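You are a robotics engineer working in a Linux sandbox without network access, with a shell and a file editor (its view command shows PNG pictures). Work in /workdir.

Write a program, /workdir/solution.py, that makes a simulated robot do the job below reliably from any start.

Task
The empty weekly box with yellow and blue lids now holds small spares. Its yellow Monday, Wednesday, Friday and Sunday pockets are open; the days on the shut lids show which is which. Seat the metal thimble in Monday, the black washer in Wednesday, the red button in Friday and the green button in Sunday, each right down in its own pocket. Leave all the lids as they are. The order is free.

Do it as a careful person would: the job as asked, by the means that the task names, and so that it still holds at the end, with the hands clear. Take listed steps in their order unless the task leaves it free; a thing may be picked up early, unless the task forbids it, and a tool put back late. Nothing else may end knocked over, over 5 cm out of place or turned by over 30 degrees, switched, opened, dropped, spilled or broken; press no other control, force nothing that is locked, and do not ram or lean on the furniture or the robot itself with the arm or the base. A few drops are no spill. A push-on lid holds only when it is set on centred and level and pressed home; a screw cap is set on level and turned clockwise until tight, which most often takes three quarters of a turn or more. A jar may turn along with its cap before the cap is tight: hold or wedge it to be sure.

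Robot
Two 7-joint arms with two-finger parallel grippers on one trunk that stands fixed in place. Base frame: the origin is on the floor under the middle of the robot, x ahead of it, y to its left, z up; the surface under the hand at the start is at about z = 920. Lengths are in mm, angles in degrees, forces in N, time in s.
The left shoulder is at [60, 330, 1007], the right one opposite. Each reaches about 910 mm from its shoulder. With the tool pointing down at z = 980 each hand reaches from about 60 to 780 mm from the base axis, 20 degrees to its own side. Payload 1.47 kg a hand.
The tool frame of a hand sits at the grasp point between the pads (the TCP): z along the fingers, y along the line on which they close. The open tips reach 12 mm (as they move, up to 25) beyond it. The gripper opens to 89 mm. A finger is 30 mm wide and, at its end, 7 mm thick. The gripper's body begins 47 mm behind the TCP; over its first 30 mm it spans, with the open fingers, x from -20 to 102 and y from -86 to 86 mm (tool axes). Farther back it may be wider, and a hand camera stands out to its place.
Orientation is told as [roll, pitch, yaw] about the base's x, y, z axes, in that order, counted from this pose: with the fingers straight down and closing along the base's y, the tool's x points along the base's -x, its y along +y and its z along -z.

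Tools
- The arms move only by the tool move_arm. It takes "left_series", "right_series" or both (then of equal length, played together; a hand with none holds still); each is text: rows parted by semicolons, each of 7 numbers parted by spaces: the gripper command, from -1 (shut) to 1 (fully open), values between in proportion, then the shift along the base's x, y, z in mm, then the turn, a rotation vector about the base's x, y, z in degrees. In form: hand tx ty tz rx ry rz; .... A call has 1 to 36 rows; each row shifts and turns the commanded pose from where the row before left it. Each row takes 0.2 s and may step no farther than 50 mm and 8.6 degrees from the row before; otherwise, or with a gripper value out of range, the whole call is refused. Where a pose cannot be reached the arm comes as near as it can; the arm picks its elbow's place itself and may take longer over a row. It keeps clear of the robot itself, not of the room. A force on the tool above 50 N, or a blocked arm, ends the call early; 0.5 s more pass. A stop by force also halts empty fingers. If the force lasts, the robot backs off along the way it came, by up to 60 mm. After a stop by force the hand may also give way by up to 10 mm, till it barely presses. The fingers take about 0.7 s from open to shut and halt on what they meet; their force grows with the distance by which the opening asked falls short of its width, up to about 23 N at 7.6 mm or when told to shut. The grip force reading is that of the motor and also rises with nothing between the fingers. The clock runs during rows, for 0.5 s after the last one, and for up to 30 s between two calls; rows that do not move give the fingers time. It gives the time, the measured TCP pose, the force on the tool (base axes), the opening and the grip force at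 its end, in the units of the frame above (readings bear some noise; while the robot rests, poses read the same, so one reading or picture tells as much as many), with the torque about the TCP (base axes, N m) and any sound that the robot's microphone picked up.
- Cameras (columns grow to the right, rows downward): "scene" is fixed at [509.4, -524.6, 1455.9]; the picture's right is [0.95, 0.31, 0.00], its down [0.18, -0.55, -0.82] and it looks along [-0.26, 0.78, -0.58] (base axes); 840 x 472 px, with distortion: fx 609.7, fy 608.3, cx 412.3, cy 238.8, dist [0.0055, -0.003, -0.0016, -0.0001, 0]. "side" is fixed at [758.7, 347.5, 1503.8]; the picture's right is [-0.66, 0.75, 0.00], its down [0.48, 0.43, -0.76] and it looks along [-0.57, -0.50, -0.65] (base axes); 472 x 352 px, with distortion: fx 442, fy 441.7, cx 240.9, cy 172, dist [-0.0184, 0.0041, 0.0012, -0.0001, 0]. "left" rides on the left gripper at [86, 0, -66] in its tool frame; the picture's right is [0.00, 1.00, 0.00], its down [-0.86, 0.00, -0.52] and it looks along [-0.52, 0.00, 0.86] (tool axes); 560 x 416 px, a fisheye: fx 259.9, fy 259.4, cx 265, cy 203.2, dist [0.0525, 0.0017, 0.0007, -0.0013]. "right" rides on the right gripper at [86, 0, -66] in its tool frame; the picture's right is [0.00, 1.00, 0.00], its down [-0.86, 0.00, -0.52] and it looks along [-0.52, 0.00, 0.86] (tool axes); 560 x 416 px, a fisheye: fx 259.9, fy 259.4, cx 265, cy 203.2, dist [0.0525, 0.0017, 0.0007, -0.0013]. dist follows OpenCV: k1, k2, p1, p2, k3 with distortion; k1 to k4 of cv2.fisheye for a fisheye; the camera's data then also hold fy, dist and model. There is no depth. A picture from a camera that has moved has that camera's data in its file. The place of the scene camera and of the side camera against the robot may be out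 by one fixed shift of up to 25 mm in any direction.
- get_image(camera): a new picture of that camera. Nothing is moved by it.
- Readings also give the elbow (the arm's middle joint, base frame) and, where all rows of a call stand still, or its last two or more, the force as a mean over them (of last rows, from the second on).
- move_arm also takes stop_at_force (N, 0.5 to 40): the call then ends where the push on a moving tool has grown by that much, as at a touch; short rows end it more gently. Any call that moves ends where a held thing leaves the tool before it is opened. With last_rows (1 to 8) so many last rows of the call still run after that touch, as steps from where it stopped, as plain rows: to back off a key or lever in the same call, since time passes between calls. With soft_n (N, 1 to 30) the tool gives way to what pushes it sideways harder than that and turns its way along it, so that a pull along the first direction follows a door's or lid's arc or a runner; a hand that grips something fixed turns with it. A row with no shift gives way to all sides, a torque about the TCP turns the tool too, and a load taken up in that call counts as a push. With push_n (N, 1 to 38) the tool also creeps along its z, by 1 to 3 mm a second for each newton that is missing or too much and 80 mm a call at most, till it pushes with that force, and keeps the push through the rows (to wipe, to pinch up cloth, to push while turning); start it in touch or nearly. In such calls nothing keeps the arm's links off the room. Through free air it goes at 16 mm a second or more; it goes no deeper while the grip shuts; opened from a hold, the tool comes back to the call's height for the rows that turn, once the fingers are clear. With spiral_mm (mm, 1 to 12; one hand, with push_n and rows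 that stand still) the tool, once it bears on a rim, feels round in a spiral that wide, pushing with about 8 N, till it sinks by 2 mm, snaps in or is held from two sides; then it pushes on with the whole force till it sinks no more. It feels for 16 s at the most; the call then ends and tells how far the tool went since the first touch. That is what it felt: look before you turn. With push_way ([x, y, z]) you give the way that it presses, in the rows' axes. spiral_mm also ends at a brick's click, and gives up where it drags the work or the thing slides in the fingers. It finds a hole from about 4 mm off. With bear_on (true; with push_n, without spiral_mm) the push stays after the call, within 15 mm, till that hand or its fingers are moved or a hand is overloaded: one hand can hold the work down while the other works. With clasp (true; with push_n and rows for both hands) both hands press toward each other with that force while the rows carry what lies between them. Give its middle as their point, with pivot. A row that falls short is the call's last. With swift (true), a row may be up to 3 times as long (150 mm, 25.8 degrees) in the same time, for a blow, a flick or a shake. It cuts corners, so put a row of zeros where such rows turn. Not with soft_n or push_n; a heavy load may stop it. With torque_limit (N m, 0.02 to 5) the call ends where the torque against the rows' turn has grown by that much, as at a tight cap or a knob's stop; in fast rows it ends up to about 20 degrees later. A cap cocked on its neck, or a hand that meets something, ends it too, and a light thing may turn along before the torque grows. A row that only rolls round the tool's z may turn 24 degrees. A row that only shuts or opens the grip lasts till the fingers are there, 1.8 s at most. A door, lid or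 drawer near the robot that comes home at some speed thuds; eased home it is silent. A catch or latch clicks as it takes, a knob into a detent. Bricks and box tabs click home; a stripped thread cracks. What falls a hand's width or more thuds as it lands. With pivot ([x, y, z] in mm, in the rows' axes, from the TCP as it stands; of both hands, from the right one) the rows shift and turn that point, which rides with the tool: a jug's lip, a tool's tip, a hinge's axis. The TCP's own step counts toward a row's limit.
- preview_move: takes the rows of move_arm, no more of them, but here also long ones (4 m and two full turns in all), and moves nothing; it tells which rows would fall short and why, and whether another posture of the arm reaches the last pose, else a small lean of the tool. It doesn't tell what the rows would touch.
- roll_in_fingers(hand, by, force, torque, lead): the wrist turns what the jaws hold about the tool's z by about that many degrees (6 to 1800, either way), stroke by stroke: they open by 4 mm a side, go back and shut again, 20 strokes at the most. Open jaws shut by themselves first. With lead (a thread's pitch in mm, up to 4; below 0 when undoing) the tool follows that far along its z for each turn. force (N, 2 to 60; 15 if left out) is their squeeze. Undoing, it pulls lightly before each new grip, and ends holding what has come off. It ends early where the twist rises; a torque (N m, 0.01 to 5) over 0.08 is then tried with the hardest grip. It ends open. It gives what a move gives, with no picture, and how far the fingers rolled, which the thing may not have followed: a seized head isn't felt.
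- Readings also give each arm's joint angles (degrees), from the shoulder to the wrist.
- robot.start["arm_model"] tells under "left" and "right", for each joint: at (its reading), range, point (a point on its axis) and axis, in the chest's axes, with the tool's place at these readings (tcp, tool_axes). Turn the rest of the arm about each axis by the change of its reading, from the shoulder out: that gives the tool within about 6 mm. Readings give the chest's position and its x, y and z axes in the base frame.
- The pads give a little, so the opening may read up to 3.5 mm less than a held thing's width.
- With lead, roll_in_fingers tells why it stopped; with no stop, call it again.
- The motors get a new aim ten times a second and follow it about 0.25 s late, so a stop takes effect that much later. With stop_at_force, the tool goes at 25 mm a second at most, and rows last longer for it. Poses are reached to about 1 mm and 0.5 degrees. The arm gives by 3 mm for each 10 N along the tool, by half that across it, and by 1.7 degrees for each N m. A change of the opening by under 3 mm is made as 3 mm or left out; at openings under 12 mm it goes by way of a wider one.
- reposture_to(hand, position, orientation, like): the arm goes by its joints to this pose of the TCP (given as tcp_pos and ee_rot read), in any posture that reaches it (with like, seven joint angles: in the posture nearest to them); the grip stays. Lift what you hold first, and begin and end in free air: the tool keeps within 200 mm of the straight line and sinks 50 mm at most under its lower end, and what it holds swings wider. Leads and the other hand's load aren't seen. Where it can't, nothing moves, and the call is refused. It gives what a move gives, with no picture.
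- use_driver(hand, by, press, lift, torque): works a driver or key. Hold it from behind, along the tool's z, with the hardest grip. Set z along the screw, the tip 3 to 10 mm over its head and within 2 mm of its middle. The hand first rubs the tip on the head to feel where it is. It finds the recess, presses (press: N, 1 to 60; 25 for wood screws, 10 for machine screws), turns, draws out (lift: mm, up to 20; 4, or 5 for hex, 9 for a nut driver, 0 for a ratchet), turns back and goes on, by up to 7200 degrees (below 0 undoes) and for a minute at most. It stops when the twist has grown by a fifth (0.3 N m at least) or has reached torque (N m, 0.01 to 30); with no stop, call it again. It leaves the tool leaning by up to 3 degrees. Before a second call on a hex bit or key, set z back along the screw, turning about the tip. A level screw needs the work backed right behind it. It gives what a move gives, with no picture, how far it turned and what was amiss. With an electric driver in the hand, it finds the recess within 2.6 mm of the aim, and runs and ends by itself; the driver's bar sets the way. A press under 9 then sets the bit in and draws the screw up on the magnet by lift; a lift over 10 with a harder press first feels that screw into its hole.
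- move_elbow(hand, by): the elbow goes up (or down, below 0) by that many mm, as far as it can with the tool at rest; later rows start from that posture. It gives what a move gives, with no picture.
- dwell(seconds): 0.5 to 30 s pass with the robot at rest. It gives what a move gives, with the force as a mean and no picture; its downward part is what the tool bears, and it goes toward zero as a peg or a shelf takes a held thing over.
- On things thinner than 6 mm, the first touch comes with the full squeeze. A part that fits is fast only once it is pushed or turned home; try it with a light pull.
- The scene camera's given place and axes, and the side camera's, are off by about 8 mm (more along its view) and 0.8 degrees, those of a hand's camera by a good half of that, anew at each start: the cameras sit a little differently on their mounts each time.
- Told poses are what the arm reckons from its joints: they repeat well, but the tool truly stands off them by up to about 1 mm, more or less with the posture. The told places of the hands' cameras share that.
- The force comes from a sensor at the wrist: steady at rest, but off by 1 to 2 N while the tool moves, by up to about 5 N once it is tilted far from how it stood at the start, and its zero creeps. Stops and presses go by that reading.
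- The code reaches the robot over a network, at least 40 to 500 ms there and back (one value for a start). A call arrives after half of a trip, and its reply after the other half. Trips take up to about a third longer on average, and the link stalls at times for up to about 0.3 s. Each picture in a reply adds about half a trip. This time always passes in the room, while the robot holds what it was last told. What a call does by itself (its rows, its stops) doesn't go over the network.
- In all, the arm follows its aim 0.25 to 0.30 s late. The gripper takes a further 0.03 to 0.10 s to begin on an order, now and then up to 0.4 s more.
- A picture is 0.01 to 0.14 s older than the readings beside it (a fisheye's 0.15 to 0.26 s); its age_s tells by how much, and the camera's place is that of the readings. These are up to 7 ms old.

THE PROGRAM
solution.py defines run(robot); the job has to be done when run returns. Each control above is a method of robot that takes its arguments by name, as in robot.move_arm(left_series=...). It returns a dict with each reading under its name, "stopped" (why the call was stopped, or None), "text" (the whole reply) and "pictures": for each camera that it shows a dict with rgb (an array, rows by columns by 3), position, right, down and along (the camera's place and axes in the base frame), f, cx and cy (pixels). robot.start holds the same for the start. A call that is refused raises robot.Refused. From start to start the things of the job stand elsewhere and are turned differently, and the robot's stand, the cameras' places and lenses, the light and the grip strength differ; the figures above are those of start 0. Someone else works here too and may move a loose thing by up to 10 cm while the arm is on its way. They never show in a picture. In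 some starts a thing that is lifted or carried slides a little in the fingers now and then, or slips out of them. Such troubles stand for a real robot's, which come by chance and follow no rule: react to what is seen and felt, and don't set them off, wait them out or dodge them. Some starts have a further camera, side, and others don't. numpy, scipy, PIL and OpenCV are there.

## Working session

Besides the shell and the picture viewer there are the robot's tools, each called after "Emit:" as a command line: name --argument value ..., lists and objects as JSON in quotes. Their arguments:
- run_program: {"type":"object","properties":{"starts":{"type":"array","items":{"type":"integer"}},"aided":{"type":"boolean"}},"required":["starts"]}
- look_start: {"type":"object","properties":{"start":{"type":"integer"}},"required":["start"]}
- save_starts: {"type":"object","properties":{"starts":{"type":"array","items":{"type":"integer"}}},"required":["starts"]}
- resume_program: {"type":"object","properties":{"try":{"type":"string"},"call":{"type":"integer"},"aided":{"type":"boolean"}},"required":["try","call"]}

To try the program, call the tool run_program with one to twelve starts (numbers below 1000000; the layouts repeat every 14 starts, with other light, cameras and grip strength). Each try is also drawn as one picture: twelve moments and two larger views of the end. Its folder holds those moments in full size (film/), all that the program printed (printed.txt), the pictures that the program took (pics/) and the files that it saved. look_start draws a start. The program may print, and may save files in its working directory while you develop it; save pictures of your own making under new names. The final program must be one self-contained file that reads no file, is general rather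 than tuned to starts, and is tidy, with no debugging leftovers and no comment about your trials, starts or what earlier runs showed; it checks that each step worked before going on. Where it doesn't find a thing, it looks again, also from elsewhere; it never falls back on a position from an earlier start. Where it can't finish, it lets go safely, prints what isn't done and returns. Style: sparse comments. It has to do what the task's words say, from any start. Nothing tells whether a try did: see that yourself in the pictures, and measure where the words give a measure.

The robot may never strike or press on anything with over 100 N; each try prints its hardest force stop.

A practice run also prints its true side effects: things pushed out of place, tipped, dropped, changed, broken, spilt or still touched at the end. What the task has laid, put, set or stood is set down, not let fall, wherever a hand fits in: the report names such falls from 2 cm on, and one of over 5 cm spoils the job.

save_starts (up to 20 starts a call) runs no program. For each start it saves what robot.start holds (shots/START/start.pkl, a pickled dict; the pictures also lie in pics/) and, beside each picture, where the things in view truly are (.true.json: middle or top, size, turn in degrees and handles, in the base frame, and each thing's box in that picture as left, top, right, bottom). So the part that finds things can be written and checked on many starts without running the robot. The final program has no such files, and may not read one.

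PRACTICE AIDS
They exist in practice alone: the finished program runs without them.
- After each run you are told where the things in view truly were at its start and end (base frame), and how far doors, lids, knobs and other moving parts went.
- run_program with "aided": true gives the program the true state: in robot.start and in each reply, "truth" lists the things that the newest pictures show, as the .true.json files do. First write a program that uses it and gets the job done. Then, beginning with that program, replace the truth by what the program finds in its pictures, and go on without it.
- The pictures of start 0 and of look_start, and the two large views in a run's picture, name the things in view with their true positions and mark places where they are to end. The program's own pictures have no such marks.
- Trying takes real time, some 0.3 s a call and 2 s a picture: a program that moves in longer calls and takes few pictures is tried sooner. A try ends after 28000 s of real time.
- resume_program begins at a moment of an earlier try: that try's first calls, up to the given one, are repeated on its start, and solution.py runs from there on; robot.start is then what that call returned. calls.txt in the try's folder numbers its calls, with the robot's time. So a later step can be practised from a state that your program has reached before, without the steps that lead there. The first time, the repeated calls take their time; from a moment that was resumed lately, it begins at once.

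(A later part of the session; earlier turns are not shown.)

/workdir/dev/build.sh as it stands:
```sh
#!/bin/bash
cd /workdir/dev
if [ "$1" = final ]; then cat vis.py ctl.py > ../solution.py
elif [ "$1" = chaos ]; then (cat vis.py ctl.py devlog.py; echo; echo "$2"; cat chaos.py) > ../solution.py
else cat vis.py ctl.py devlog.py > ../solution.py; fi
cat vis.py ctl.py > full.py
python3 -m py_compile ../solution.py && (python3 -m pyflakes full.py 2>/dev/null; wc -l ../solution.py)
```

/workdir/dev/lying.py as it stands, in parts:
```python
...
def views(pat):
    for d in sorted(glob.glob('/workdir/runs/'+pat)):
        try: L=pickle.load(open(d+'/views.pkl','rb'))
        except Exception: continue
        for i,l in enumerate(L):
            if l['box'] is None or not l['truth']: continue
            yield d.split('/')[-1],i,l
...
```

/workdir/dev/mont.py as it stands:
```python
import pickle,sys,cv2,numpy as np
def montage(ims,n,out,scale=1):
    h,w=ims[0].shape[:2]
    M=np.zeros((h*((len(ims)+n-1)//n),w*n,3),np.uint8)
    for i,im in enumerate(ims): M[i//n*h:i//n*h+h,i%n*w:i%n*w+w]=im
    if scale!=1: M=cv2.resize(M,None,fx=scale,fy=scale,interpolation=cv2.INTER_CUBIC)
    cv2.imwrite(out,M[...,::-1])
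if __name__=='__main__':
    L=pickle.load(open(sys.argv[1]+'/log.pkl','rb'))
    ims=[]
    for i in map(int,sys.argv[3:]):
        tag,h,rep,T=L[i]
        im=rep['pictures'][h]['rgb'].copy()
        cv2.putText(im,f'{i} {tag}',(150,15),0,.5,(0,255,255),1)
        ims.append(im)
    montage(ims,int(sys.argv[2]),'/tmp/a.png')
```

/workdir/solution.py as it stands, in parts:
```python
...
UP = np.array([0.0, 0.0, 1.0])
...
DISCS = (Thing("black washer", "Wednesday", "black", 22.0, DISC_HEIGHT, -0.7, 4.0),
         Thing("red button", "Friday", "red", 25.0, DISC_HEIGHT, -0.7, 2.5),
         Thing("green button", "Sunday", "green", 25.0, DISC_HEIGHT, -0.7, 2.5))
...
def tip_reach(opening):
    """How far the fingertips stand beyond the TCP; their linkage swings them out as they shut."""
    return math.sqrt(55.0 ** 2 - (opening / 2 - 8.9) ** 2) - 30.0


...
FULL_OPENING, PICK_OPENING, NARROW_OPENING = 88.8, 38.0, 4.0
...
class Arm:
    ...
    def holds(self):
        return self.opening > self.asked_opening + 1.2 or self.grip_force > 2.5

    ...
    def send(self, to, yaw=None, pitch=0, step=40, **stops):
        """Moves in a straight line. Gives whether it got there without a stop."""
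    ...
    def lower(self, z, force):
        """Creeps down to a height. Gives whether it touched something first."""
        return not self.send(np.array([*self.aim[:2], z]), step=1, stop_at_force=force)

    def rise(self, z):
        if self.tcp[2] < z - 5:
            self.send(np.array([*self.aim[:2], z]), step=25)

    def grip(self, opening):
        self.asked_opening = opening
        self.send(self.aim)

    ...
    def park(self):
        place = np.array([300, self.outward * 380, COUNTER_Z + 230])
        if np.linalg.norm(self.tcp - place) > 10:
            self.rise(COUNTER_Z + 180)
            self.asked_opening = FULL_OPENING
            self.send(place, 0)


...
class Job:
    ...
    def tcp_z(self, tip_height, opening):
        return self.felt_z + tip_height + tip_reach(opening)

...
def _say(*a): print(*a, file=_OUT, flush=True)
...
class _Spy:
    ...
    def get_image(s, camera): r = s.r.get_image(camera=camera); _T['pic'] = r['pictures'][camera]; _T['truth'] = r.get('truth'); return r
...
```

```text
truly, at the start (base frame, mm): thimble middle [359.0, 105.0, 930.0], turned 103.0 degrees; monday morning cell top [469.0, 96.0, 922.0], turned -90.0 degrees; tap washer middle [419.0, -126.0, 922.0], turned 124.0 degrees; wednesday morning cell top [469.0, 32.0, 922.0], turned -90.0 degrees; red coat button middle [347.0, 39.0, 922.0], turned -165.0 degrees; friday morning cell top [469.0, -32.0, 922.0], turned -90.0 degrees; green coat button middle [464.0, -194.0, 922.0], turned 119.0 degrees; sunday morning cell top [469.0, -96.0, 922.0], turned -90.0 degrees; monday morning lid middle [485.0, 96.0, 960.0], turned to 85.0 degrees (shut 0.0, open 85.0); wednesday morning lid middle [485.0, 32.0, 960.0], turned to 85.0 degrees (shut 0.0,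 open 85.0); tuesday morning lid middle [467.0, 64.0, 939.0], turned to -0.0 degrees (shut 0.0, open 85.0); bottle cork middle [380.0, -220.0, 937.0], turned -90.0 degrees; monday evening lid middle [514.0, 96.0, 939.0], turned to -0.0 degrees (shut 0.0, open 85.0); thursday morning lid middle [467.0, 0.0, 939.0], turned to -0.0 degrees (shut 0.0, open 85.0); tuesday evening lid middle [514.0, 64.0, 939.0], turned to -0.0 degrees (shut 0.0, open 85.0); friday morning lid middle [485.0, -32.0, 960.0], turned to 85.0 degrees (shut 0.0, open 85.0)
truly, at the end (base frame, mm): thimble middle [463.0, 100.0, 932.0], turned 12.0 degrees; monday morning cell top [469.0, 96.0, 922.0], turned -90.0 degrees; tap washer middle [468.0, 32.0, 924.0], turned 122.0 degrees; wednesday morning cell top [469.0, 32.0, 922.0], turned -90.0 degrees; red coat button middle [467.0, -34.0, 924.0], turned -166.0 degrees; friday morning cell top [469.0, -32.0, 922.0], turned -90.0 degrees; green coat button middle [466.0, -98.0, 924.0], turned 118.0 degrees; sunday morning cell top [469.0, -96.0, 922.0], turned -90.0 degrees; bottle cork middle [380.0, -220.0, 937.0], turned -90.0 degrees; chilled lamb cube middle [601.0, 450.0, 937.0], turned 180.0 degrees; brass pestle middle [573.0, -238.0, 936.0], turned 179.0 degrees; sour cherry middle [612.0, -451.0, 934.0], turned 139.0 degrees; monday morning lid middle [485.0, 96.0, 960.0], turned to 85.0 degrees (shut 0.0, open 85.0); sunday morning lid middle [485.0, -96.0, 960.0], turned to 85.0 degrees (shut 0.0, open 85.0); walnut middle [612.0, 282.0, 939.0], turned -144.0 degrees; walnut middle [598.0, 238.0, 939.0], turned -72.0 degrees
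truly, parts that move: monday morning lid turns from 0 (shut) to 85 (open) degrees: 85 at the start, 85 to 85 on the way, 85 at the end; wednesday morning lid turns from 0 (shut) to 85 (open) degrees: 85 at the start, 85 to 85 on the way, 85 at the end; tuesday morning lid turns from 0 (shut) to 85 (open) degrees: -0 at the start, -0 to -0 on the way, -0 at the end; monday evening lid turns from 0 (shut) to 85 (open) degrees: -0 at the start, -0 to -0 on the way, -0 at the end; thursday morning lid turns from 0 (shut) to 85 (open) degrees: -0 at the start, -0 to -0 on the way, -0 at the end; tuesday evening lid turns from 0 (shut) to 85 (open) degrees: -0 at the start, -0 to -0 on the way, -0 at the end; friday morning lid turns from 0 (shut) to 85 (open) degrees: 85 at the start, 85 to 85 on the way, 85 at the end; wednesday evening lid turns from 0 (shut) to 85 (open) degrees: -0 at the start, -0 to -0 on the way, -0 at the end
thimble: it is no longer where it was seen
All four things are seated.

start 8708: the program ran to its end; ended at 180 s after 172 calls; force stops 0; side effects: none; picture: runs/032_start8708/film.png
truly, at the start (base frame, mm): thimble middle [462.0, 157.0, 930.0], turned 177.0 degrees; monday morning cell top [469.0, 96.0, 922.0], turned -90.0 degrees; tap washer middle [376.0, -70.0, 922.0], turned -59.0 degrees; wednesday morning cell top [469.0, 32.0, 922.0], turned -90.0 degrees; red coat button middle [371.0, 14.0, 922.0], turned -44.0 degrees; friday morning cell top [469.0, -32.0, 922.0], turned -90.0 degrees; green coat button middle [358.0, -125.0, 922.0], turned -71.0 degrees; sunday morning cell top [469.0, -96.0, 922.0], turned -90.0 degrees; bottle cork middle [380.0, -220.0, 937.0], turned -90.0 degrees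; sunday morning lid middle [485.0, -96.0, 960.0], turned to 85.0 degrees (shut 0.0, open 85.0); saturday morning lid middle [466.0, -64.0, 939.0], turned to -0.0 degrees (shut 0.0, open 85.0); friday morning lid middle [485.0, -32.0, 960.0], turned to 85.0 degrees (shut 0.0, open 85.0); sunday evening lid middle [513.0, -96.0, 939.0], turned to -0.0 degrees (shut 0.0, open 85.0); monday morning lid middle [485.0, 96.0, 960.0], turned to 85.0 degrees (shut 0.0, open 85.0); saturday evening lid middle [513.0, -64.0, 939.0], turned to -0.0 degrees (shut 0.0, open 85.0); thursday morning lid middle [467.0, 0.0, 939.0], turned to -0.0 degrees (shut 0.0, open 85.0)
truly, at the end (base frame, mm): thimble middle [468.0, 93.0, 932.0], turned 170.0 degrees; monday morning cell top [469.0, 96.0, 922.0], turned -90.0 degrees; tap washer middle [468.0, 30.0, 924.0], turned -62.0 degrees; wednesday morning cell top [469.0, 32.0, 922.0], turned -90.0 degrees; red coat button middle [467.0, -34.0, 924.0], turned -45.0 degrees; friday morning cell top [469.0, -32.0, 922.0], turned -90.0 degrees; green coat button middle [469.0, -96.0, 924.0], turned -55.0 degrees; sunday morning cell top [469.0, -96.0, 922.0], turned -90.0 degrees; bottle cork middle [380.0, -220.0, 937.0], turned -90.0 degrees; chilled lamb cube middle [601.0, 450.0, 937.0], turned 180.0 degrees; brass pestle middle [572.0, -238.0, 936.0], turned 179.0 degrees; sour cherry middle [612.0, -451.0, 934.0], turned 139.0 degrees; sunday morning lid middle [485.0, -96.0, 960.0], turned to 85.0 degrees (shut 0.0, open 85.0); monday morning lid middle [485.0, 96.0, 960.0], turned to 85.0 degrees (shut 0.0, open 85.0); walnut middle [612.0, 281.0, 939.0], turned -144.0 degrees; walnut middle [598.0, 238.0, 939.0], turned -72.0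 degrees
truly, parts that move: sunday morning lid turns from 0 (shut) to 85 (open) degrees: 85 at the start, 85 to 85 on the way, 85 at the end; saturday morning lid turns from 0 (shut) to 85 (open) degrees: -0 at the start, -0 to -0 on the way, -0 at the end; friday morning lid turns from 0 (shut) to 85 (open) degrees: 85 at the start, 85 to 85 on the way, 85 at the end; sunday evening lid turns from 0 (shut) to 85 (open) degrees: -0 at the start, -0 to -0 on the way, -0 at the end; monday morning lid turns from 0 (shut) to 85 (open) degrees: 85 at the start, 85 to 85 on the way, 85 at the end; saturday evening lid turns from 0 (shut) to 85 (open) degrees: -0 at the start, -0 to -0 on the way, -0 at the end; thursday morning lid turns from 0 (shut) to 85 (open) degrees: -0 at the start, -0 to -0 on the way, -0 at the end; wednesday morning lid turns from 0 (shut) to 85 (open) degrees: 85 at the start, 85 to 85 on the way, 85 at the end
thimble: it is no longer where it was seen
green button: it slipped out of the fingers
green button: it is no longer where it was seen
All four things are seated.

start 8809: the program ran to its end; ended at 162 s after 139 calls; force stops 0; side effects: none; picture: runs/032_start8809/film.png
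truly, at the start (base frame, mm): thimble middle [395.0, 44.0, 930.0], turned -156.0 degrees; monday morning cell top [519.0, 46.0, 922.0], turned -90.0 degrees; tap washer middle [363.0, -104.0, 922.0], turned -62.0 degrees; wednesday morning cell top [519.0, -18.0, 922.0], turned -90.0 degrees; red coat button middle [397.0, -19.0, 922.0], turned 17.0 degrees; friday morning cell top [519.0, -82.0, 922.0], turned -90.0 degrees; green coat button middle [369.0, -230.0, 922.0], turned 37.0 degrees; sunday morning cell top [519.0, -146.0, 922.0], turned -90.0 degrees; monday morning lid middle [535.0, 46.0, 960.0], turned to 85.0 degrees (shut 0.0, open 85.0); wednesday morning lid middle [535.0, -18.0, 960.0], turned to 85.0 degrees (shut 0.0, open 85.0); tuesday morning lid middle [517.0, 14.0, 939.0], turned to -0.0 degrees (shut 0.0, open 85.0); thursday morning lid middle [516.0, -50.0, 939.0], turned to -0.0 degrees (shut 0.0, open 85.0); monday evening lid middle [564.0, 46.0, 939.0], turned to -0.0 degrees (shut 0.0, open 85.0); friday morning lid middle [535.0, -82.0, 960.0], turned to 85.0 degrees (shut 0.0, open 85.0); tuesday evening lid middle [564.0, 14.0, 939.0], turned to -0.0 degrees (shut 0.0, open 85.0); bottle cork middle [430.0, -270.0, 937.0], turned -90.0 degrees
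truly, at the end (base frame, mm): thimble middle [513.0, 40.0, 932.0], turned -152.0 degrees; monday morning cell top [519.0, 46.0, 922.0], turned -90.0 degrees; tap washer middle [519.0, -18.0, 924.0], turned -63.0 degrees; wednesday morning cell top [519.0, -18.0, 922.0], turned -90.0 degrees; red coat button middle [518.0, -82.0, 924.0], turned 16.0 degrees; friday morning cell top [519.0, -82.0, 922.0], turned -90.0 degrees; green coat button middle [518.0, -146.0, 924.0], turned 48.0 degrees; sunday morning cell top [519.0, -146.0, 922.0], turned -90.0 degrees; bottle cork middle [430.0, -270.0, 937.0], turned -90.0 degrees; kitchen scale tare button middle [424.0, 595.0, 939.0], slid to -0.0 (shut 0.0, open 2.0); sunday morning lid middle [535.0, -146.0, 960.0], turned to 85.0 degrees (shut 0.0, open 85.0); brass pestle middle [622.0, -288.0, 936.0], turned 179.0 degrees; saturday morning lid middle [516.0, -114.0, 939.0], turned to -0.0 degrees (shut 0.0, open 85.0); kitchen scale middle [510.0, 650.0, 929.0], turned -90.0 degrees; chilled lamb cube middle [651.0, 400.0, 937.0], turned 180.0 degrees; sunday evening lid middle [563.0, -146.0, 939.0], turned to -0.0 degrees (shut 0.0, open 85.0)
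truly, parts that move: monday morning lid turns from 0 (shut) to 85 (open) degrees: 85 at the start, 85 to 85 on the way, 85 at the end; wednesday morning lid turns from 0 (shut) to 85 (open) degrees: 85 at the start, 85 to 85 on the way, 85 at the end; tuesday morning lid turns from 0 (shut) to 85 (open) degrees: -0 at the start, -0 to -0 on the way, -0 at the end; thursday morning lid turns from 0 (shut) to 85 (open) degrees: -0 at the start, -0 to -0 on the way, -0 at the end; monday evening lid turns from 0 (shut) to 85 (open) degrees: -0 at the start, -0 to -0 on the way, -0 at the end; friday morning lid turns from 0 (shut) to 85 (open) degrees: 85 at the start, 85 to 85 on the way, 85 at the end; tuesday evening lid turns from 0 (shut) to 85 (open) degrees: -0 at the start, -0 to -0 on the way, -0 at the end; thursday evening lid turns from 0 (shut) to 85 (open) degrees: -0 at the start, -0 to -0 on the way, -0 at the end
green button: it is no longer where it was seen
All four things are seated.

start 8910: the program ran to its end; ended at 145 s after 130 calls; force stops 0; side effects: none; picture: runs/032_start8910/film.png
truly, at the start (base frame, mm): thimble middle [380.0, 189.0, 930.0], turned -86.0 degrees; monday morning cell top [519.0, 96.0, 922.0], turned -90.0 degrees; tap washer middle [466.0, 23.0, 922.0], turned 58.0 degrees; wednesday morning cell top [519.0, 32.0, 922.0], turned -90.0 degrees; red coat button middle [452.0, 104.0, 922.0], turned -28.0 degrees; friday morning cell top [519.0, -32.0, 922.0], turned -90.0 degrees; green coat button middle [409.0, -146.0, 922.0], turned 136.0 degrees; sunday morning cell top [519.0, -96.0, 922.0], turned -90.0 degrees; bottle cork middle [430.0, -220.0, 937.0], turned -90.0 degrees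; sunday morning lid middle [535.0, -96.0, 960.0], turned to 85.0 degrees (shut 0.0, open 85.0); saturday morning lid middle [516.0, -64.0, 939.0], turned to -0.0 degrees (shut 0.0, open 85.0); friday morning lid middle [535.0, -32.0, 960.0], turned to 85.0 degrees (shut 0.0, open 85.0); thursday morning lid middle [517.0, 0.0, 939.0], turned to -0.0 degrees (shut 0.0, open 85.0); sunday evening lid middle [563.0, -96.0, 939.0], turned to -0.0 degrees (shut 0.0, open 85.0); saturday evening lid middle [563.0, -64.0, 939.0], turned to -0.0 degrees (shut 0.0, open 85.0); wednesday morning lid middle [535.0, 32.0, 960.0], turned to 85.0 degrees (shut 0.0, open 85.0)
truly, at the end (base frame, mm): thimble middle [521.0, 98.0, 932.0], turned -107.0 degrees; monday morning cell top [519.0, 96.0, 922.0], turned -90.0 degrees; tap washer middle [518.0, 32.0, 924.0], turned 61.0 degrees; wednesday morning cell top [519.0, 32.0, 922.0], turned -90.0 degrees; red coat button middle [519.0, -31.0, 924.0], turned -27.0 degrees; friday morning cell top [519.0, -32.0, 922.0], turned -90.0 degrees; green coat button middle [516.0, -95.0, 924.0], turned 47.0 degrees; sunday morning cell top [519.0, -96.0, 922.0], turned -90.0 degrees; bottle cork middle [430.0, -220.0, 937.0], turned -90.0 degrees; brass pestle middle [622.0, -238.0, 936.0], turned 179.0 degrees; monday morning lid middle [535.0, 96.0, 960.0], turned to 85.0 degrees (shut 0.0, open 85.0); sunday morning lid middle [535.0, -96.0, 960.0], turned to 85.0 degrees (shut 0.0, open 85.0); chilled lamb cube middle [651.0, 450.0, 937.0], turned 180.0 degrees; sour cherry middle [662.0, -451.0, 934.0], turned 139.0 degrees; walnut middle [662.0, 281.0, 939.0], turned -144.0 degrees; walnut middle [648.0, 238.0, 939.0], turned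 -72.0 degrees
truly, parts that move: sunday morning lid turns from 0 (shut) to 85 (open) degrees: 85 at the start, 85 to 85 on the way, 85 at the end; saturday morning lid turns from 0 (shut) to 85 (open) degrees: -0 at the start, -0 to -0 on the way, -0 at the end; friday morning lid turns from 0 (shut) to 85 (open) degrees: 85 at the start, 85 to 85 on the way, 85 at the end; thursday morning lid turns from 0 (shut) to 85 (open) degrees: -0 at the start, -0 to -0 on the way, -0 at the end; sunday evening lid turns from 0 (shut) to 85 (open) degrees: -0 at the start, -0 to -0 on the way, -0 at the end; saturday evening lid turns from 0 (shut) to 85 (open) degrees: -0 at the start, -0 to -0 on the way, -0 at the end; wednesday morning lid turns from 0 (shut) to 85 (open) degrees: 85 at the start, 85 to 85 on the way, 85 at the end; monday morning lid turns from 0 (shut) to 85 (open) degrees: 85 at the start, 85 to 85 on the way, 85 at the end
All four things are seated.

start 9011: the program ran to its end; ended at 166 s after 130 calls; force stops 0; side effects: none; picture: runs/032_start9011/film.png
truly, at the start (base frame, mm): thimble middle [362.0, 69.0, 930.0], turned 26.0 degrees; monday morning cell top [519.0, 96.0, 922.0], turned -90.0 degrees; tap washer middle [392.0, -6.0, 922.0], turned 109.0 degrees; wednesday morning cell top [519.0, 32.0, 922.0], turned -90.0 degrees; red coat button middle [453.0, 20.0, 922.0], turned 0.0 degrees; friday morning cell top [519.0, -32.0, 922.0], turned -90.0 degrees; green coat button middle [411.0, -67.0, 922.0], turned 22.0 degrees; sunday morning cell top [519.0, -96.0, 922.0], turned -90.0 degrees; bottle cork middle [430.0, -220.0, 937.0], turned -90.0 degrees; sunday morning lid middle [535.0, -96.0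, 960.0], turned to 85.0 degrees (shut 0.0, open 85.0); saturday morning lid middle [516.0, -64.0, 939.0], turned to -0.0 degrees (shut 0.0, open 85.0); friday morning lid middle [535.0, -32.0, 960.0], turned to 85.0 degrees (shut 0.0, open 85.0); sunday evening lid middle [563.0, -96.0, 939.0], turned to -0.0 degrees (shut 0.0, open 85.0); saturday evening lid middle [563.0, -64.0, 939.0], turned to -0.0 degrees (shut 0.0, open 85.0); thursday morning lid middle [517.0, 0.0, 939.0], turned to -0.0 degrees (shut 0.0, open 85.0); monday morning lid middle [535.0, 96.0, 960.0], turned to 85.0 degrees (shut 0.0, open 85.0)
truly, at the end (base frame, mm): thimble middle [514.0, 93.0, 932.0], turned 28.0 degrees; monday morning cell top [519.0, 96.0, 922.0], turned -90.0 degrees; tap washer middle [519.0, 32.0, 924.0], turned 110.0 degrees; wednesday morning cell top [519.0, 32.0, 922.0], turned -90.0 degrees; red coat button middle [518.0, -32.0, 924.0], turned -1.0 degrees; friday morning cell top [519.0, -32.0, 922.0], turned -90.0 degrees; green coat button middle [517.0, -94.0, 924.0], turned 25.0 degrees; sunday morning cell top [519.0, -96.0, 922.0], turned -90.0 degrees; bottle cork middle [430.0, -220.0, 937.0], turned -90.0 degrees; kitchen scale tare button middle [424.0, 645.0, 939.0], slid to -0.0 (shut 0.0, open 2.0); brass pestle middle [622.0, -238.0, 936.0], turned 179.0 degrees; monday morning lid middle [535.0, 96.0, 960.0], turned to 85.0 degrees (shut 0.0, open 85.0); sunday morning lid middle [535.0, -96.0, 960.0], turned to 85.0 degrees (shut 0.0, open 85.0); chilled lamb cube middle [651.0, 450.0, 937.0], turned 180.0 degrees; sour cherry middle [662.0, -451.0, 934.0], turned 139.0 degrees; walnut middle [662.0, 281.0, 939.0], turned -144.0 degrees
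truly, parts that move: sunday morning lid turns from 0 (shut) to 85 (open) degrees: 85 at the start, 85 to 85 on the way, 85 at the end; saturday morning lid turns from 0 (shut) to 85 (open) degrees: -0 at the start, -0 to -0 on the way, -0 at the end; friday morning lid turns from 0 (shut) to 85 (open) degrees: 85 at the start, 85 to 85 on the way, 85 at the end; sunday evening lid turns from 0 (shut) to 85 (open) degrees: -0 at the start, -0 to -0 on the way, -0 at the end; saturday evening lid turns from 0 (shut) to 85 (open) degrees: -0 at the start, -0 to -0 on the way, -0 at the end; thursday morning lid turns from 0 (shut) to 85 (open) degrees: -0 at the start, -0 to -0 on the way, -0 at the end; monday morning lid turns from 0 (shut) to 85 (open) degrees: 85 at the start, 85 to 85 on the way, 85 at the end; tuesday morning lid turns from 0 (shut) to 85 (open) degrees: -0 at the start, -0 to -0 on the way, -0 at the end
All four things are seated.

start 9112: the program ran to its end; ended at 163 s after 139 calls; force stops 0; side effects: none; picture: runs/032_start9112/film.png
truly, at the start (base frame, mm): thimble middle [494.0, 184.0, 930.0], turned 57.0 degrees; monday morning cell top [519.0, 96.0, 922.0], turned -90.0 degrees; tap washer middle [402.0, -14.0, 922.0], turned -92.0 degrees; wednesday morning cell top [519.0, 32.0, 922.0], turned -90.0 degrees; red coat button middle [385.0, 91.0, 922.0], turned 64.0 degrees; friday morning cell top [519.0, -32.0, 922.0], turned -90.0 degrees; green coat button middle [449.0, -168.0, 922.0], turned 41.0 degrees; sunday morning cell top [519.0, -96.0, 922.0], turned -90.0 degrees; bottle cork middle [430.0, -220.0, 937.0], turned -90.0 degrees; sunday morning lid middle [535.0, -96.0, 960.0],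 turned to 85.0 degrees (shut 0.0, open 85.0); monday morning lid middle [535.0, 96.0, 960.0], turned to 85.0 degrees (shut 0.0, open 85.0); friday morning lid middle [535.0, -32.0, 960.0], turned to 85.0 degrees (shut 0.0, open 85.0); saturday morning lid middle [516.0, -64.0, 939.0], turned to -0.0 degrees (shut 0.0, open 85.0); tuesday morning lid middle [517.0, 64.0, 939.0], turned to -0.0 degrees (shut 0.0, open 85.0); wednesday morning lid middle [535.0, 32.0, 960.0], turned to 85.0 degrees (shut 0.0, open 85.0); thursday morning lid middle [517.0, 0.0, 939.0], turned to -0.0 degrees (shut 0.0, open 85.0)
truly, at the end (base frame, mm): thimble middle [517.0, 92.0, 932.0], turned 58.0 degrees; monday morning cell top [519.0, 96.0, 922.0], turned -90.0 degrees; tap washer middle [518.0, 33.0, 924.0], turned -92.0 degrees; wednesday morning cell top [519.0, 32.0, 922.0], turned -90.0 degrees; red coat button middle [516.0, -31.0, 924.0], turned 61.0 degrees; friday morning cell top [519.0, -32.0, 922.0], turned -90.0 degrees; green coat button middle [517.0, -99.0, 924.0], turned 44.0 degrees; sunday morning cell top [519.0, -96.0, 922.0], turned -90.0 degrees; bottle cork middle [430.0, -220.0, 937.0], turned -90.0 degrees; kitchen scale tare button middle [424.0, 645.0, 939.0], slid to -0.0 (shut 0.0, open 2.0); brass pestle middle [622.0, -238.0, 936.0], turned 179.0 degrees; monday morning lid middle [535.0, 96.0, 960.0], turned to 85.0 degrees (shut 0.0, open 85.0); sunday morning lid middle [535.0, -96.0, 960.0], turned to 85.0 degrees (shut 0.0, open 85.0); chilled lamb cube middle [651.0, 450.0, 937.0], turned 180.0 degrees; sour cherry middle [662.0, -451.0, 934.0], turned 139.0 degrees; walnut middle [662.0, 281.0, 939.0], turned -144.0 degrees
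truly, parts that move: sunday morning lid turns from 0 (shut) to 85 (open) degrees: 85 at the start, 85 to 85 on the way, 85 at the end; monday morning lid turns from 0 (shut) to 85 (open) degrees: 85 at the start, 85 to 85 on the way, 85 at the end; friday morning lid turns from 0 (shut) to 85 (open) degrees: 85 at the start, 85 to 85 on the way, 85 at the end; saturday morning lid turns from 0 (shut) to 85 (open) degrees: -0 at the start, -0 to -0 on the way, -0 at the end; tuesday morning lid turns from 0 (shut) to 85 (open) degrees: -0 at the start, -0 to -0 on the way, -0 at the end; wednesday morning lid turns from 0 (shut) to 85 (open) degrees: 85 at the start, 85 to 85 on the way, 85 at the end; thursday morning lid turns from 0 (shut) to 85 (open) degrees: -0 at the start, -0 to -0 on the way, -0 at the end; monday evening lid turns from 0 (shut) to 85 (open) degrees: -0 at the start, -0 to -0 on the way, -0 at the end
thimble: it is no longer where it was seen
All four things are seated.
```

```bash
cd /workdir && grep -n "find_box\|STOP st\|SETBACK\|grips" runs/032_start8001/out.txt | cut -c1-175 | sed -n 8,80p; echo; grep -n "find_thing\|SETBACK\|calibrate\|in_pocket" runs/032_start8203/out.txt | cut -c1-120 | uniq -c -f2 | head -80
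```

```text
32:    grips [[-0.7957549457907407, 6.0], [14.20424505420926, 6.0], [-15.79575494579074, 6.0], [29.20424505420926, 6.0]]
45:lower take l 26.3 [400.8  93.1 944.7] err [ 0.5 -0.2 15. ] yaw None F [-0.1  0.   0.6] w 38.0 gf 0.0 STOP stopped in row 18 (left hand): the force on the tool changed by as
65:    find_box [539.2  -0.2 920.6  -0.8]
70:    find_box [540.1  -1.4 920.6  -1. ]
75:    find_box [540.6  -2.5 920.6  -1.2]
77:    grips [[-31.165285929383142, 6.0], [-16.165285929383142, 6.0], [-1.1652859293831415, 6.0], [13.834714070616858, 6.0]]
90:lower take l 55.3 [385.   30.  944.3] err [0.3 0.1 6.6] yaw None F [ 0.2 -0.3  0.1] w 38.3 gf 0.1 STOP stopped in row 9 (left hand): the force on the tool changed by as muc
112:    find_box [540.3  -0.4 920.1  -0.7]
117:    find_box [540.   -0.9 920.1  -0.9]
122:    find_box [540.1  -1.2 920.1  -0.7]
124:    grips [[-0.7308109992726411, 6.0], [14.269189000727359, 6.0], [-15.730810999272641, 6.0], [29.26918900072736, 6.0]]
137:lower take l 83.3 [458.   46.2 944.4] err [ 0.1 -0.2  7.2] yaw None F [0.1 0.1 0.1] w 38.3 gf 0.0 STOP stopped in row 9 (left hand): the force on the tool changed by as mu
158:    find_box [541.6  -0.4 920.3  -0.7]
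163:    find_box [539.5  -0.9 920.3  -0.9]
169:    find_box [539.3  -0.7 917.7   0.2]
173:    find_box [541.1   1.8 917.8  -0. ]
177:    find_box [540.6   0.6 915.7   0.2]
181:    find_box [539.5   0.1 915.5   0.4]
186:    find_box [543.6   3.7 920.2   1.5]
188:    grips [[1.5028429795374343, 6.0], [16.502842979537434, 6.0], [-13.497157020462566, 6.0], [31.502842979537434, 6.0]]
201:lower take r 124.5 [389.6 -10.3 944.5] err [0.4 0.7 7.2] yaw None F [-0.5 -0.2  0.9] w 38.3 gf 0.1 STOP stopped in row 11 (right hand): the force on the tool changed by as
222:    find_box [540.9  -0.7 920.5   1.2]

      1 21:    calibrate (4, (array([-3.5, -0.1,  8.6, -0. , -0.1,  0.2]), array([590.1, -49.8, 920.6,  -0.5])))
      1 26:    find_thing ('thimble', (array([446.6,  24.4, 920.6]), 0.84, None))
      1 31:    find_thing ('thimble', (array([447.3,  23.9, 920.6]), 0.75, None))
      1 36:    find_thing ('thimble', None)
      1 37:SETBACK <run_path>.Setback: it is no longer where it was seen
      1 43:    find_thing ('thimble', (array([527.6,  76.5, 920.6]), 0.83, None))
      1 48:    find_thing ('thimble', (array([527.1,  73.8, 920.6]), 0.75, None))
      1 53:    find_thing ('thimble', (array([526.1,  75. , 920.6]), 0.74, None))
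      1 54:    find_thing ('black washer', None)
      1 55:    find_thing ('red button', None)
      1 56:    find_thing ('green button', None)
      1 57:    find_thing ('black washer', None)
      1 58:    find_thing ('red button', None)
      1 59:    find_thing ('green button', None)
      1 63:    calibrate (4, (array([-3.5, -0.1,  8.6, -0. , -0.1,  0.2]), array([590.1, -49.8, 920.6,  -0.5])))
      1 83:    in_pocket ('thimble', np.True_)
      1 88:    find_thing ('black washer', (array([509.1, -71.8, 920.6]), 1.0, None))
      1 106:    calibrate (4, (array([-1.7,  1.7, -3.3,  0.9,  0.3,  0.8]), array([589.2, -48.6, 920.7,   0.1])))
      1 111:    find_thing ('black washer', (array([507.6, -71. , 920.7]), 0.99, None))
      1 116:    find_thing ('black washer', (array([508.1, -70.5, 920.7]), 0.99, None))
      1 117:    find_thing ('black washer', (array([509.1, -71.8, 920.7]), 1.0, None))
      1 118:    find_thing ('red button', (array([457.6, -35.6, 920.7]), 0.99, None))
      1 119:    find_thing ('green button', None)
      1 120:    find_thing ('black washer', (array([507.9, -70.8, 920.7]), 0.99, None))
      1 121:    find_thing ('red button', (array([455.9, -34.8, 920.7]), 0.97, None))
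      1 122:    find_thing ('green button', None)
      1 126:    calibrate (4, (array([-1.8,  1.9, -3.6,  0.9,  0.3,  0.8]), array([589.2, -48.6, 921.1,   0.2])))
      1 148:    in_pocket ('black washer', np.True_)
      1 153:    find_thing ('red button', (array([455.9, -35.5, 921. ]), 0.97, None))
      1 159:    find_thing ('red button', (array([456.2, -35. , 921. ]), 0.97, None))
      1 164:    find_thing ('red button', (array([455.9, -34.5, 921. ]), 0.97, None))
      1 165:    find_thing ('black washer', None)
      1 166:    find_thing ('red button', (array([455.9, -35.5, 921. ]), 0.97, None))
      1 167:    find_thing ('green button', None)
      1 168:    find_thing ('black washer', None)
      1 169:    find_thing ('red button', (array([456.2, -35. , 921. ]), 0.97, None))
      1 170:    find_thing ('green button', None)
      1 174:    calibrate (4, (array([-1.8,  2. , -3.7,  0.9,  0.3,  0.8]), array([589.2, -48.6, 921.2,   0.2])))
      2 195:    in_pocket ('red button', np.False_)
      4 205:    find_thing ('red button', None)
      1 238:    calibrate (4, (array([-2.7, -0. ,  7.5,  0.1, -0.2,  0.6]), array([589.5, -49. , 921.2,  -0.1])))
      4 243:    find_thing ('red button', None)
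      1 276:    calibrate (4, (array([-2.2,  3.2, -3.7,  0.5,  0.2,  0.6]), array([589.2, -48.9, 921.2,  -0.1])))
      1 301:    in_pocket ('red button', np.True_)
      1 306:    find_thing ('green button', (array([ 575.6, -202.5,  921.2]), 0.98, None))
      1 311:    find_thing ('green button', (array([ 576.3, -201.7,  921.2]), 0.98, None))
      1 316:    find_thing ('green button', (array([ 575.8, -202.2,  921.2]), 0.98, None))
      1 317:    find_thing ('black washer', None)
      1 318:    find_thing ('red button', None)
      1 319:    find_thing ('green button', (array([ 575.6, -202.3,  921.2]), 0.98, None))
      1 320:    find_thing ('black washer', None)
      1 321:    find_thing ('red button', None)
      1 322:    find_thing ('green button', (array([ 576.3, -201.6,  921.2]), 0.98, None))
      1 326:    calibrate (4, (array([-2.2,  3.2, -3.7,  0.5,  0.2,  0.6]), array([589.2, -48.9, 921.2,  -0.1])))
      1 347:    in_pocket ('green button', np.True_)
```

```bash
cd /workdir && sed -n 172,203p runs/032_start8203/out.txt | cut -c1-175; sed -n 276,302p runs/032_start8203/out.txt | cut -c1-175; echo; sed -n 186,225p runs/032_start8001/out.txt | grep -v find_thing | cut -c1-175; cat dev/pics.py
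```

```text
move take r 113.6 [450.5 -34.8 952.3] err [ 0.6 -0.2  0.2] yaw 0.3 F [0.  0.2 0.2] w 38.0 gf 0.0 
lower take r 116.6 [449.9 -34.8 945.3] err [-0.3 -0.1  7.2] yaw None F [-0.5 -0.3  0.4] w 38.0 gf 0.0 STOP stopped in row 11 (right hand): the force on the tool changed by as 
    calibrate (4, (array([-1.8,  2. , -3.7,  0.9,  0.3,  0.8]), array([589.2, -48.6, 921.2,   0.2])))
move take r 117.8 [450.  -34.7 945.3] err [ 0.1  0.1 -0.1] yaw 0.3 F [-0.1  0.2  0.4] w 38.0 gf 0.2 
grip take r 119.1 [449.9 -34.2 945.9] err [-0.1  0.5  0.5] yaw None F [-0.3 -0.1  2.6] w 24.3 gf 17.0 
carry fetch r 120.2 [449.9 -35.1 953.1] err [-0.  -0.5 -0.3] yaw 0.3 F [-0.1  0.   0. ] w 24.3 gf 17.8 
carry fetch r 121.7 [504.1 -34.7 953.6] err [ 0.  -0.4  0.2] yaw 0.3 F [-0.1  0.1  0.2] w 24.3 gf 17.3 
carry fetch r 123.2 [504.6 -81.5 953. ] err [ 0.3 -0.  -0.4] yaw 0.3 F [ 0.2 -0.2  0. ] w 24.3 gf 17.2 
  PIC 27 seat/put_in
    still_there True
    held_offset [6.3 1.7]
carry put_in r 124.5 [504.7 -83.1 969.7] err [0.4 0.1 0.3] yaw 0.3 F [-0.3  0.3  0.1] w 24.3 gf 16.6 
carry put_in r 126.0 [561.6 -82.9 969. ] err [ 0.5  0.  -0.4] yaw 0.3 F [ 0.1 -0.1  0.4] w 24.3 gf 17.8 
  PIC 28 seat/put_in
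    fit_box [588.8 -48.4 921.2   0.2]
move settle r 127.5 [560.6 -82.4 969. ] err [-0.1 -0.1 -0.2] yaw 0.2 F [-0.2  0.2  0.3] w 24.3 gf 17.6 
lower put_in r 128.8 [560.4 -82.4 968.3] err [-0.2 -0.1  0.6] yaw None F [-0.6  0.3  0.2] w 24.3 gf 17.3 
grip put_in r 130.1 [560.4 -82.4 968.4] err [-0.1 -0.   0.4] yaw None F [-0.4  0.3  0.3] w 30.4 gf 0.0 
move put_in r 131.6 [ 555.4  -82.4 1023.2] err [-0.1  0.  -0. ] yaw None F [ 0.2 -0.2 -0.1] w 30.4 gf 0.1 
look_into_pocket <genexpr> r 133.0 [ 604.   -80.3 1020.9] err [ 0.1  0.1 -0.3] yaw 0.2 F [-0.3  0.1  0.3] w 88.7 gf 0.1 
  PIC 29 is_seated/look
    fit_box [589.  -49.  921.2   0.2]
    find_box [589.  -49.  921.2   0.2]
    in_pocket ('red button', np.False_)
look_into_pocket <genexpr> r 134.6 [ 584.1  -80.6 1021.4] err [0.  0.5 0.2] yaw 0.2 F [-0.1  0.   0.2] w 88.7 gf 0.0 
  PIC 30 is_seated/look
    fit_box [588.8 -48.6 921.2   0.2]
    find_box [588.8 -48.6 921.2   0.2]
    in_pocket ('red button', np.False_)
sightings hover_over r 136.5 [ 528.9 -108.8 1100.6] err [-0.1  0.  -0.6] yaw 0.2 F [0.  0.3 0. ] w 88.7 gf 0.1 
  PIC 31 sightings/look
    fit_box [589.1 -48.9 921.2   0.3]
    calibrate (4, (array([-2.2,  3.2, -3.7,  0.5,  0.2,  0.6]), array([589.2, -48.9, 921.2,  -0.1])))
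look_into_pocket dislodge r 182.6 [ 584.6  -81.2 1021.1] err [ 0.4 -0.3 -0.1] yaw -0.1 F [0.  0.1 0.2] w 88.7 gf 0.1 
  PIC 47 is_seated/look
    fit_box [589.3 -48.6 921.2   0. ]
    find_box [589.3 -48.6 921.2   0. ]
    leans_outside False
move sweep r 184.2 [ 519.   -81.2 1021.4] err [-0.3 -0.5  0.3] yaw 0.0 F [-0.3  0.1  0.1] w 4.0 gf 0.0 
move settle r 188.3 [519.4 -80.9 974.4] err [ 0.1 -0.2 -0.6] yaw 0.0 F [0.  0.2 0.4] w 4.0 gf 0.0 
lower sweep r 191.2 [519.4 -81.  965.1] err [ 0.1 -0.2  0.1] yaw None F [-0.1  0.1  0.5] w 4.0 gf 0.1 
sweep dislodge r 195.2 [564.3 -81.1 965.6] err [ 0.5 -0.5  0.5] yaw 0.0 F [-0.4 -0.1  0.2] w 4.0 gf 0.1 
sweep dislodge r 196.7 [ 559.4  -80.8 1019.9] err [ 0.4  0.1 -0.4] yaw None F [-0.3  0.2  0.3] w 4.0 gf 0.0 
move sweep r 197.8 [ 563.2  -49.8 1019.4] err [-0.6  0.8 -0.7] yaw 0.0 F [0.2 0.2 0.3] w 4.0 gf 0.0 
move settle r 201.9 [563.3 -50.8 976. ] err [-0.5 -0.2 -1. ] yaw 0.0 F [0.  0.  0.4] w 4.0 gf 0.0 
lower sweep r 204.8 [563.7 -51.1 967.2] err [ 0.2 -0.4  0.2] yaw None F [ 0.  -0.3  0.4] w 4.0 gf 0.1 
sweep dislodge r 207.5 [563.6 -78.  967.7] err [-0.2 -0.4  0.6] yaw 0.0 F [-0.2 -0.1  0.3] w 4.0 gf 0.1 
sweep dislodge r 209.0 [ 558.7  -77.8 1022.9] err [0.  0.  0.5] yaw None F [-0.2 -0.1  0.4] w 4.0 gf 0.0 
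move sweep r 210.2 [ 563.3 -109.9 1022.1] err [-0.5  0.7 -0.6] yaw 0.0 F [0.1 0.  0.4] w 4.0 gf 0.0 
move settle r 214.3 [ 563.6 -110.4  977.3] err [-0.2  0.2  0.3] yaw 0.0 F [0.  0.  0.3] w 4.0 gf 0.1 
lower sweep r 217.4 [ 563.9 -110.3  967.6] err [0.2 0.2 0.6] yaw None F [-0.2  0.   0.3] w 4.0 gf 0.1 
sweep dislodge r 220.1 [563.9 -83.5 968.1] err [0.1 0.1 0.8] yaw 0.0 F [ 0.1 -0.1  0.3] w 4.0 gf 0.0 
sweep dislodge r 221.6 [ 558.4  -83.1 1022.8] err [-0.4  0.5  0.1] yaw None F [0.2 0.1 0.3] w 4.0 gf 0.0 
look_into_pocket <genexpr> r 223.1 [ 604.4  -81.  1020.8] err [ 0.1 -0.4 -0.4] yaw 0.0 F [-0.3  0.   0.6] w 88.7 gf 0.0 
  PIC 48 is_seated/look
    fit_box [589.2 -49.4 921.2   0. ]
    find_box [589.2 -49.4 921.2   0. ]
    in_pocket ('red button', np.True_)
sightings hover_over r 224.9 [ 529.  -108.6 1100.7] err [-0.3  0.8 -0.5] yaw 0.0 F [0.  0.3 0.2] w 88.7 gf 0.1 

    find_box [543.6   3.7 920.2   1.5]
    grips [[1.5028429795374343, 6.0], [16.502842979537434, 6.0], [-13.497157020462566, 6.0], [31.502842979537434, 6.0]]
move approach r 117.1 [ 390.1  -10.9 1020. ] err [ 0.  -0.2 -0.2] yaw 1.5 F [0.  0.5 0. ] w 38.3 gf 0.0 
move approach r 119.7 [390.1 -10.7 974.7] err [ 0.  -0.  -0.5] yaw 1.5 F [ 0.   0.  -0.2] w 38.3 gf 0.0 
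  PIC 29 fetch/approach
    way_is_clear True
move take r 121.7 [389.1 -10.6 951.3] err [-0.2  0.8  0. ] yaw 1.5 F [ 0.1  0.3 -0.1] w 38.3 gf 0.1 
lower take r 124.5 [389.6 -10.3 944.5] err [0.4 0.7 7.2] yaw None F [-0.5 -0.2  0.9] w 38.3 gf 0.1 STOP stopped in row 11 (right hand): the force on the tool changed by as mu
    calibrate (4, (array([-2. ,  1.7, -1.2,  0.5, -0.4,  0.2]), array([541.3,  -0.2, 920.3,   0.5])))
move take r 125.6 [389.6 -10.3 944.5] err [ 0.   0.  -0.1] yaw 1.5 F [-0.5  0.   0.5] w 38.3 gf 0.4 
grip take r 126.8 [388.9 -11.  945.4] err [-0.7 -0.7  0.8] yaw None F [-0.2 -0.5  2.9] w 24.5 gf 18.0 
carry fetch r 127.8 [388.9 -12.1 952.4] err [-0.4 -0.7 -0.2] yaw 1.5 F [ 0.3  0.1 -0.2] w 24.5 gf 17.0 
carry fetch r 129.4 [459.1 -10.3 951.8] err [ 0.2 -0.7 -0.8] yaw 1.5 F [-0.3 -0.2  0.1] w 24.5 gf 17.6 
carry fetch r 131.3 [460.3 -94.4 953.1] err [-0.8  0.1  0.5] yaw 1.5 F [-0.6  0.   0.2] w 24.5 gf 18.0 
  PIC 30 seat/put_in
    still_there True
    held_offset [ 5.5 -0.7]
carry put_in r 132.4 [461.2 -93.3 968.9] err [0.1 0.4 0.3] yaw 1.5 F [-0.1  0.1 -0.4] w 24.5 gf 17.9 
carry put_in r 133.8 [518.6 -92.9 968.4] err [ 0.  -0.7 -0.2] yaw 1.5 F [ 0.2 -0.1 -0.1] w 24.5 gf 18.0 
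  PIC 31 seat/put_in
    fit_box [541.    0.4 920.5   1.1]
move settle r 135.2 [515.3 -95.4 968.7] err [-0.1  0.   0.2] yaw 1.1 F [-0.2  0.   0.3] w 24.5 gf 17.7 
lower put_in r 136.4 [515.6 -95.1 966.9] err [ 0.3  0.3 -0. ] yaw None F [ 0.1  0.3 -0.1] w 24.5 gf 17.8 
grip put_in r 137.6 [515.7 -95.1 967. ] err [0.2 0.2 0.1] yaw None F [0.6 0.2 0.2] w 30.4 gf 0.1 
move put_in r 139.0 [ 510.6  -95.2 1021.7] err [ 0.   0.1 -0.3] yaw None F [ 0.4 -0.1 -0.2] w 30.4 gf 0.1 
look_into_pocket <genexpr> r 140.3 [ 557.6  -95.1 1020.2] err [-0.3  0.2 -0.3] yaw 1.1 F [-0.2  0.2 -0.2] w 88.7 gf 0.0 
  PIC 32 is_seated/look
    fit_box [540.9  -0.7 920.5   1.2]
    find_box [540.9  -0.7 920.5   1.2]
    in_pocket ('green button', np.True_)
rise park r 142.0 [ 557.5  -95.9 1100.4] err [-0.2 -0.7  0.4] yaw None F [-0.3 -0.2 -0.2] w 88.7 gf 0.0 
park park_all_but r 144.8 [ 298.8 -379.3 1149.7] err [-1.2  0.7 -0.3] yaw 0 F [ 0.3 -0.2  0.5] w 88.7 gf 0.0 
import pickle,sys,cv2,glob
from mont import montage
d=sys.argv[1] if '/' in sys.argv[1] else sorted(glob.glob('/workdir/runs/*_start'+sys.argv[1]))[-1]
L=pickle.load(open(d+'/views.pkl','rb')); ims=[]
for i in map(int,sys.argv[3:]):
    im=L[i]['pic']['rgb'].copy(); cv2.putText(im,f"{i} {L[i]['tag']}",(120,15),0,.5,(0,255,255),1); ims.append(im)
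montage(ims,int(sys.argv[2]),'/tmp/a.png')
```

```bash
cd /workdir/dev && python3 - <<'E'
import pickle,cv2,numpy as np
L=pickle.load(open('/workdir/runs/032_start8203/views.pkl','rb'))
ims=[]
for i in (27,28,29,30,47,48):
    im=L[i]['pic']['rgb']
    c=im[130:330,165:365]
    c=cv2.resize(c,None,fx=2.2,fy=2.2,interpolation=cv2.INTER_CUBIC)
    cv2.putText(c,str(i),(5,20),0,.7,(0,255,255),2); ims.append(c)
m=np.vstack([np.hstack(ims[:3]),np.hstack(ims[3:])])
cv2.imwrite('/tmp/a.png',m[...,::-1])
E
```

```text
(no output)
```

View /tmp/a.png

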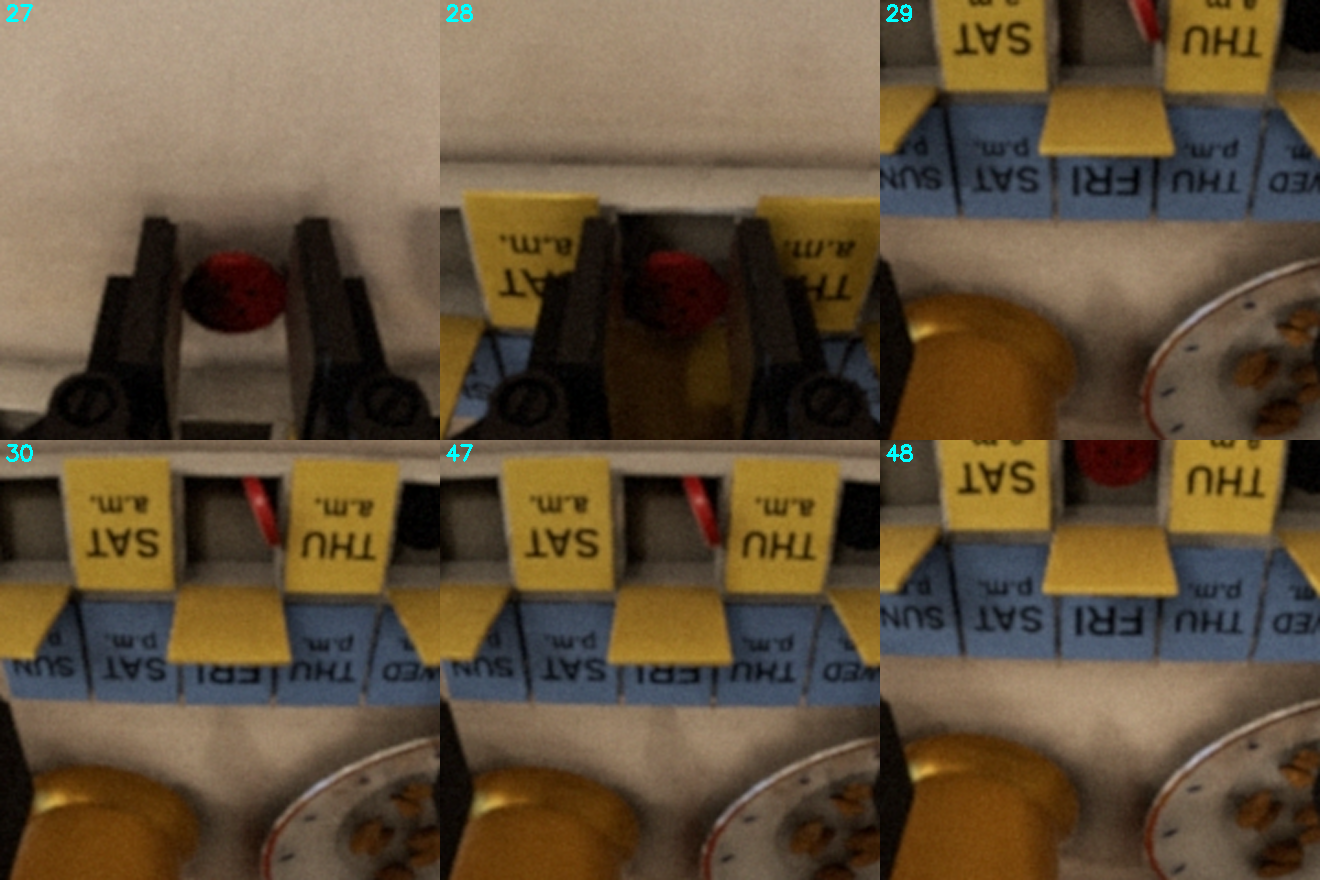

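```bash
cd /workdir/dev && ./build.sh && cat >> ../solution.py <<'E'

def _truth(robot, side, word):
    r = robot.get_image(camera=side)
    return next((np.array(t['middle'], float) for t in r['truth'] if word in t['name']), None)

def _run(robot):
    job = Job(robot)
    arm = job.arms[1]
    job.arms[0].park()
    job.felt_z = 920.3
    arm.asked_opening = PICK_OPENING
    arm.send(np.array([400, -60, 1060.]), 0)
    res = {}
    thing = DISCS[2]
    rng = np.random.default_rng(0)
    for n in range(45):
        style = n % 3
        p = _truth(robot, 'right', 'green coat'); p[2] = 920
        tcp = p - [6, 0, 0] + [0, rng.uniform(-1.5, 1.5), 0]
        reach = tip_reach(PICK_OPENING)
        arm.send(tcp + 55 * UP, 0)
        arm.send(tcp + (reach + 5) * UP, 0, step=8)
        arm.lower(920 + reach - 5, 2.5)
        job.felt_z = arm.tcp[2] - reach
        arm.send(np.array([*arm.aim[:2], job.tcp_z(-0.7, 25)]), 0)
        arm.grip(22.5)
        if not arm.holds():
            arm.grip(PICK_OPENING); arm.rise(1000); continue
        z = job.tcp_z(19.6, arm.opening)
        arm.send(np.array([arm.aim[0], arm.aim[1], z]), 0, step=20)
        arm.send(np.array([395, -60, z]), 0, step=20)
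        before = _truth(robot, 'right', 'green coat')
        if not arm.holds():
            arm.grip(PICK_OPENING); arm.rise(1000); continue
        w = arm.opening
        if style == 0: arm.grip(w + 6)
        elif style == 1: arm.grip(25.6)
        else: arm.grip(27.0)
        w2 = arm.opening
        after = _truth(robot, 'right', 'green coat')
        res.setdefault(style, []).append([*(after - before), w, w2, *(before - arm.tcp)[:2]])
        arm.asked_opening = PICK_OPENING
        arm.send(arm.aim + 40 * UP)
    for k, v in res.items():
        _say('STYLE', k); _say(np.array(v))
E
grep -c . ../solution.py
```

```text
978 ../solution.py
856
```

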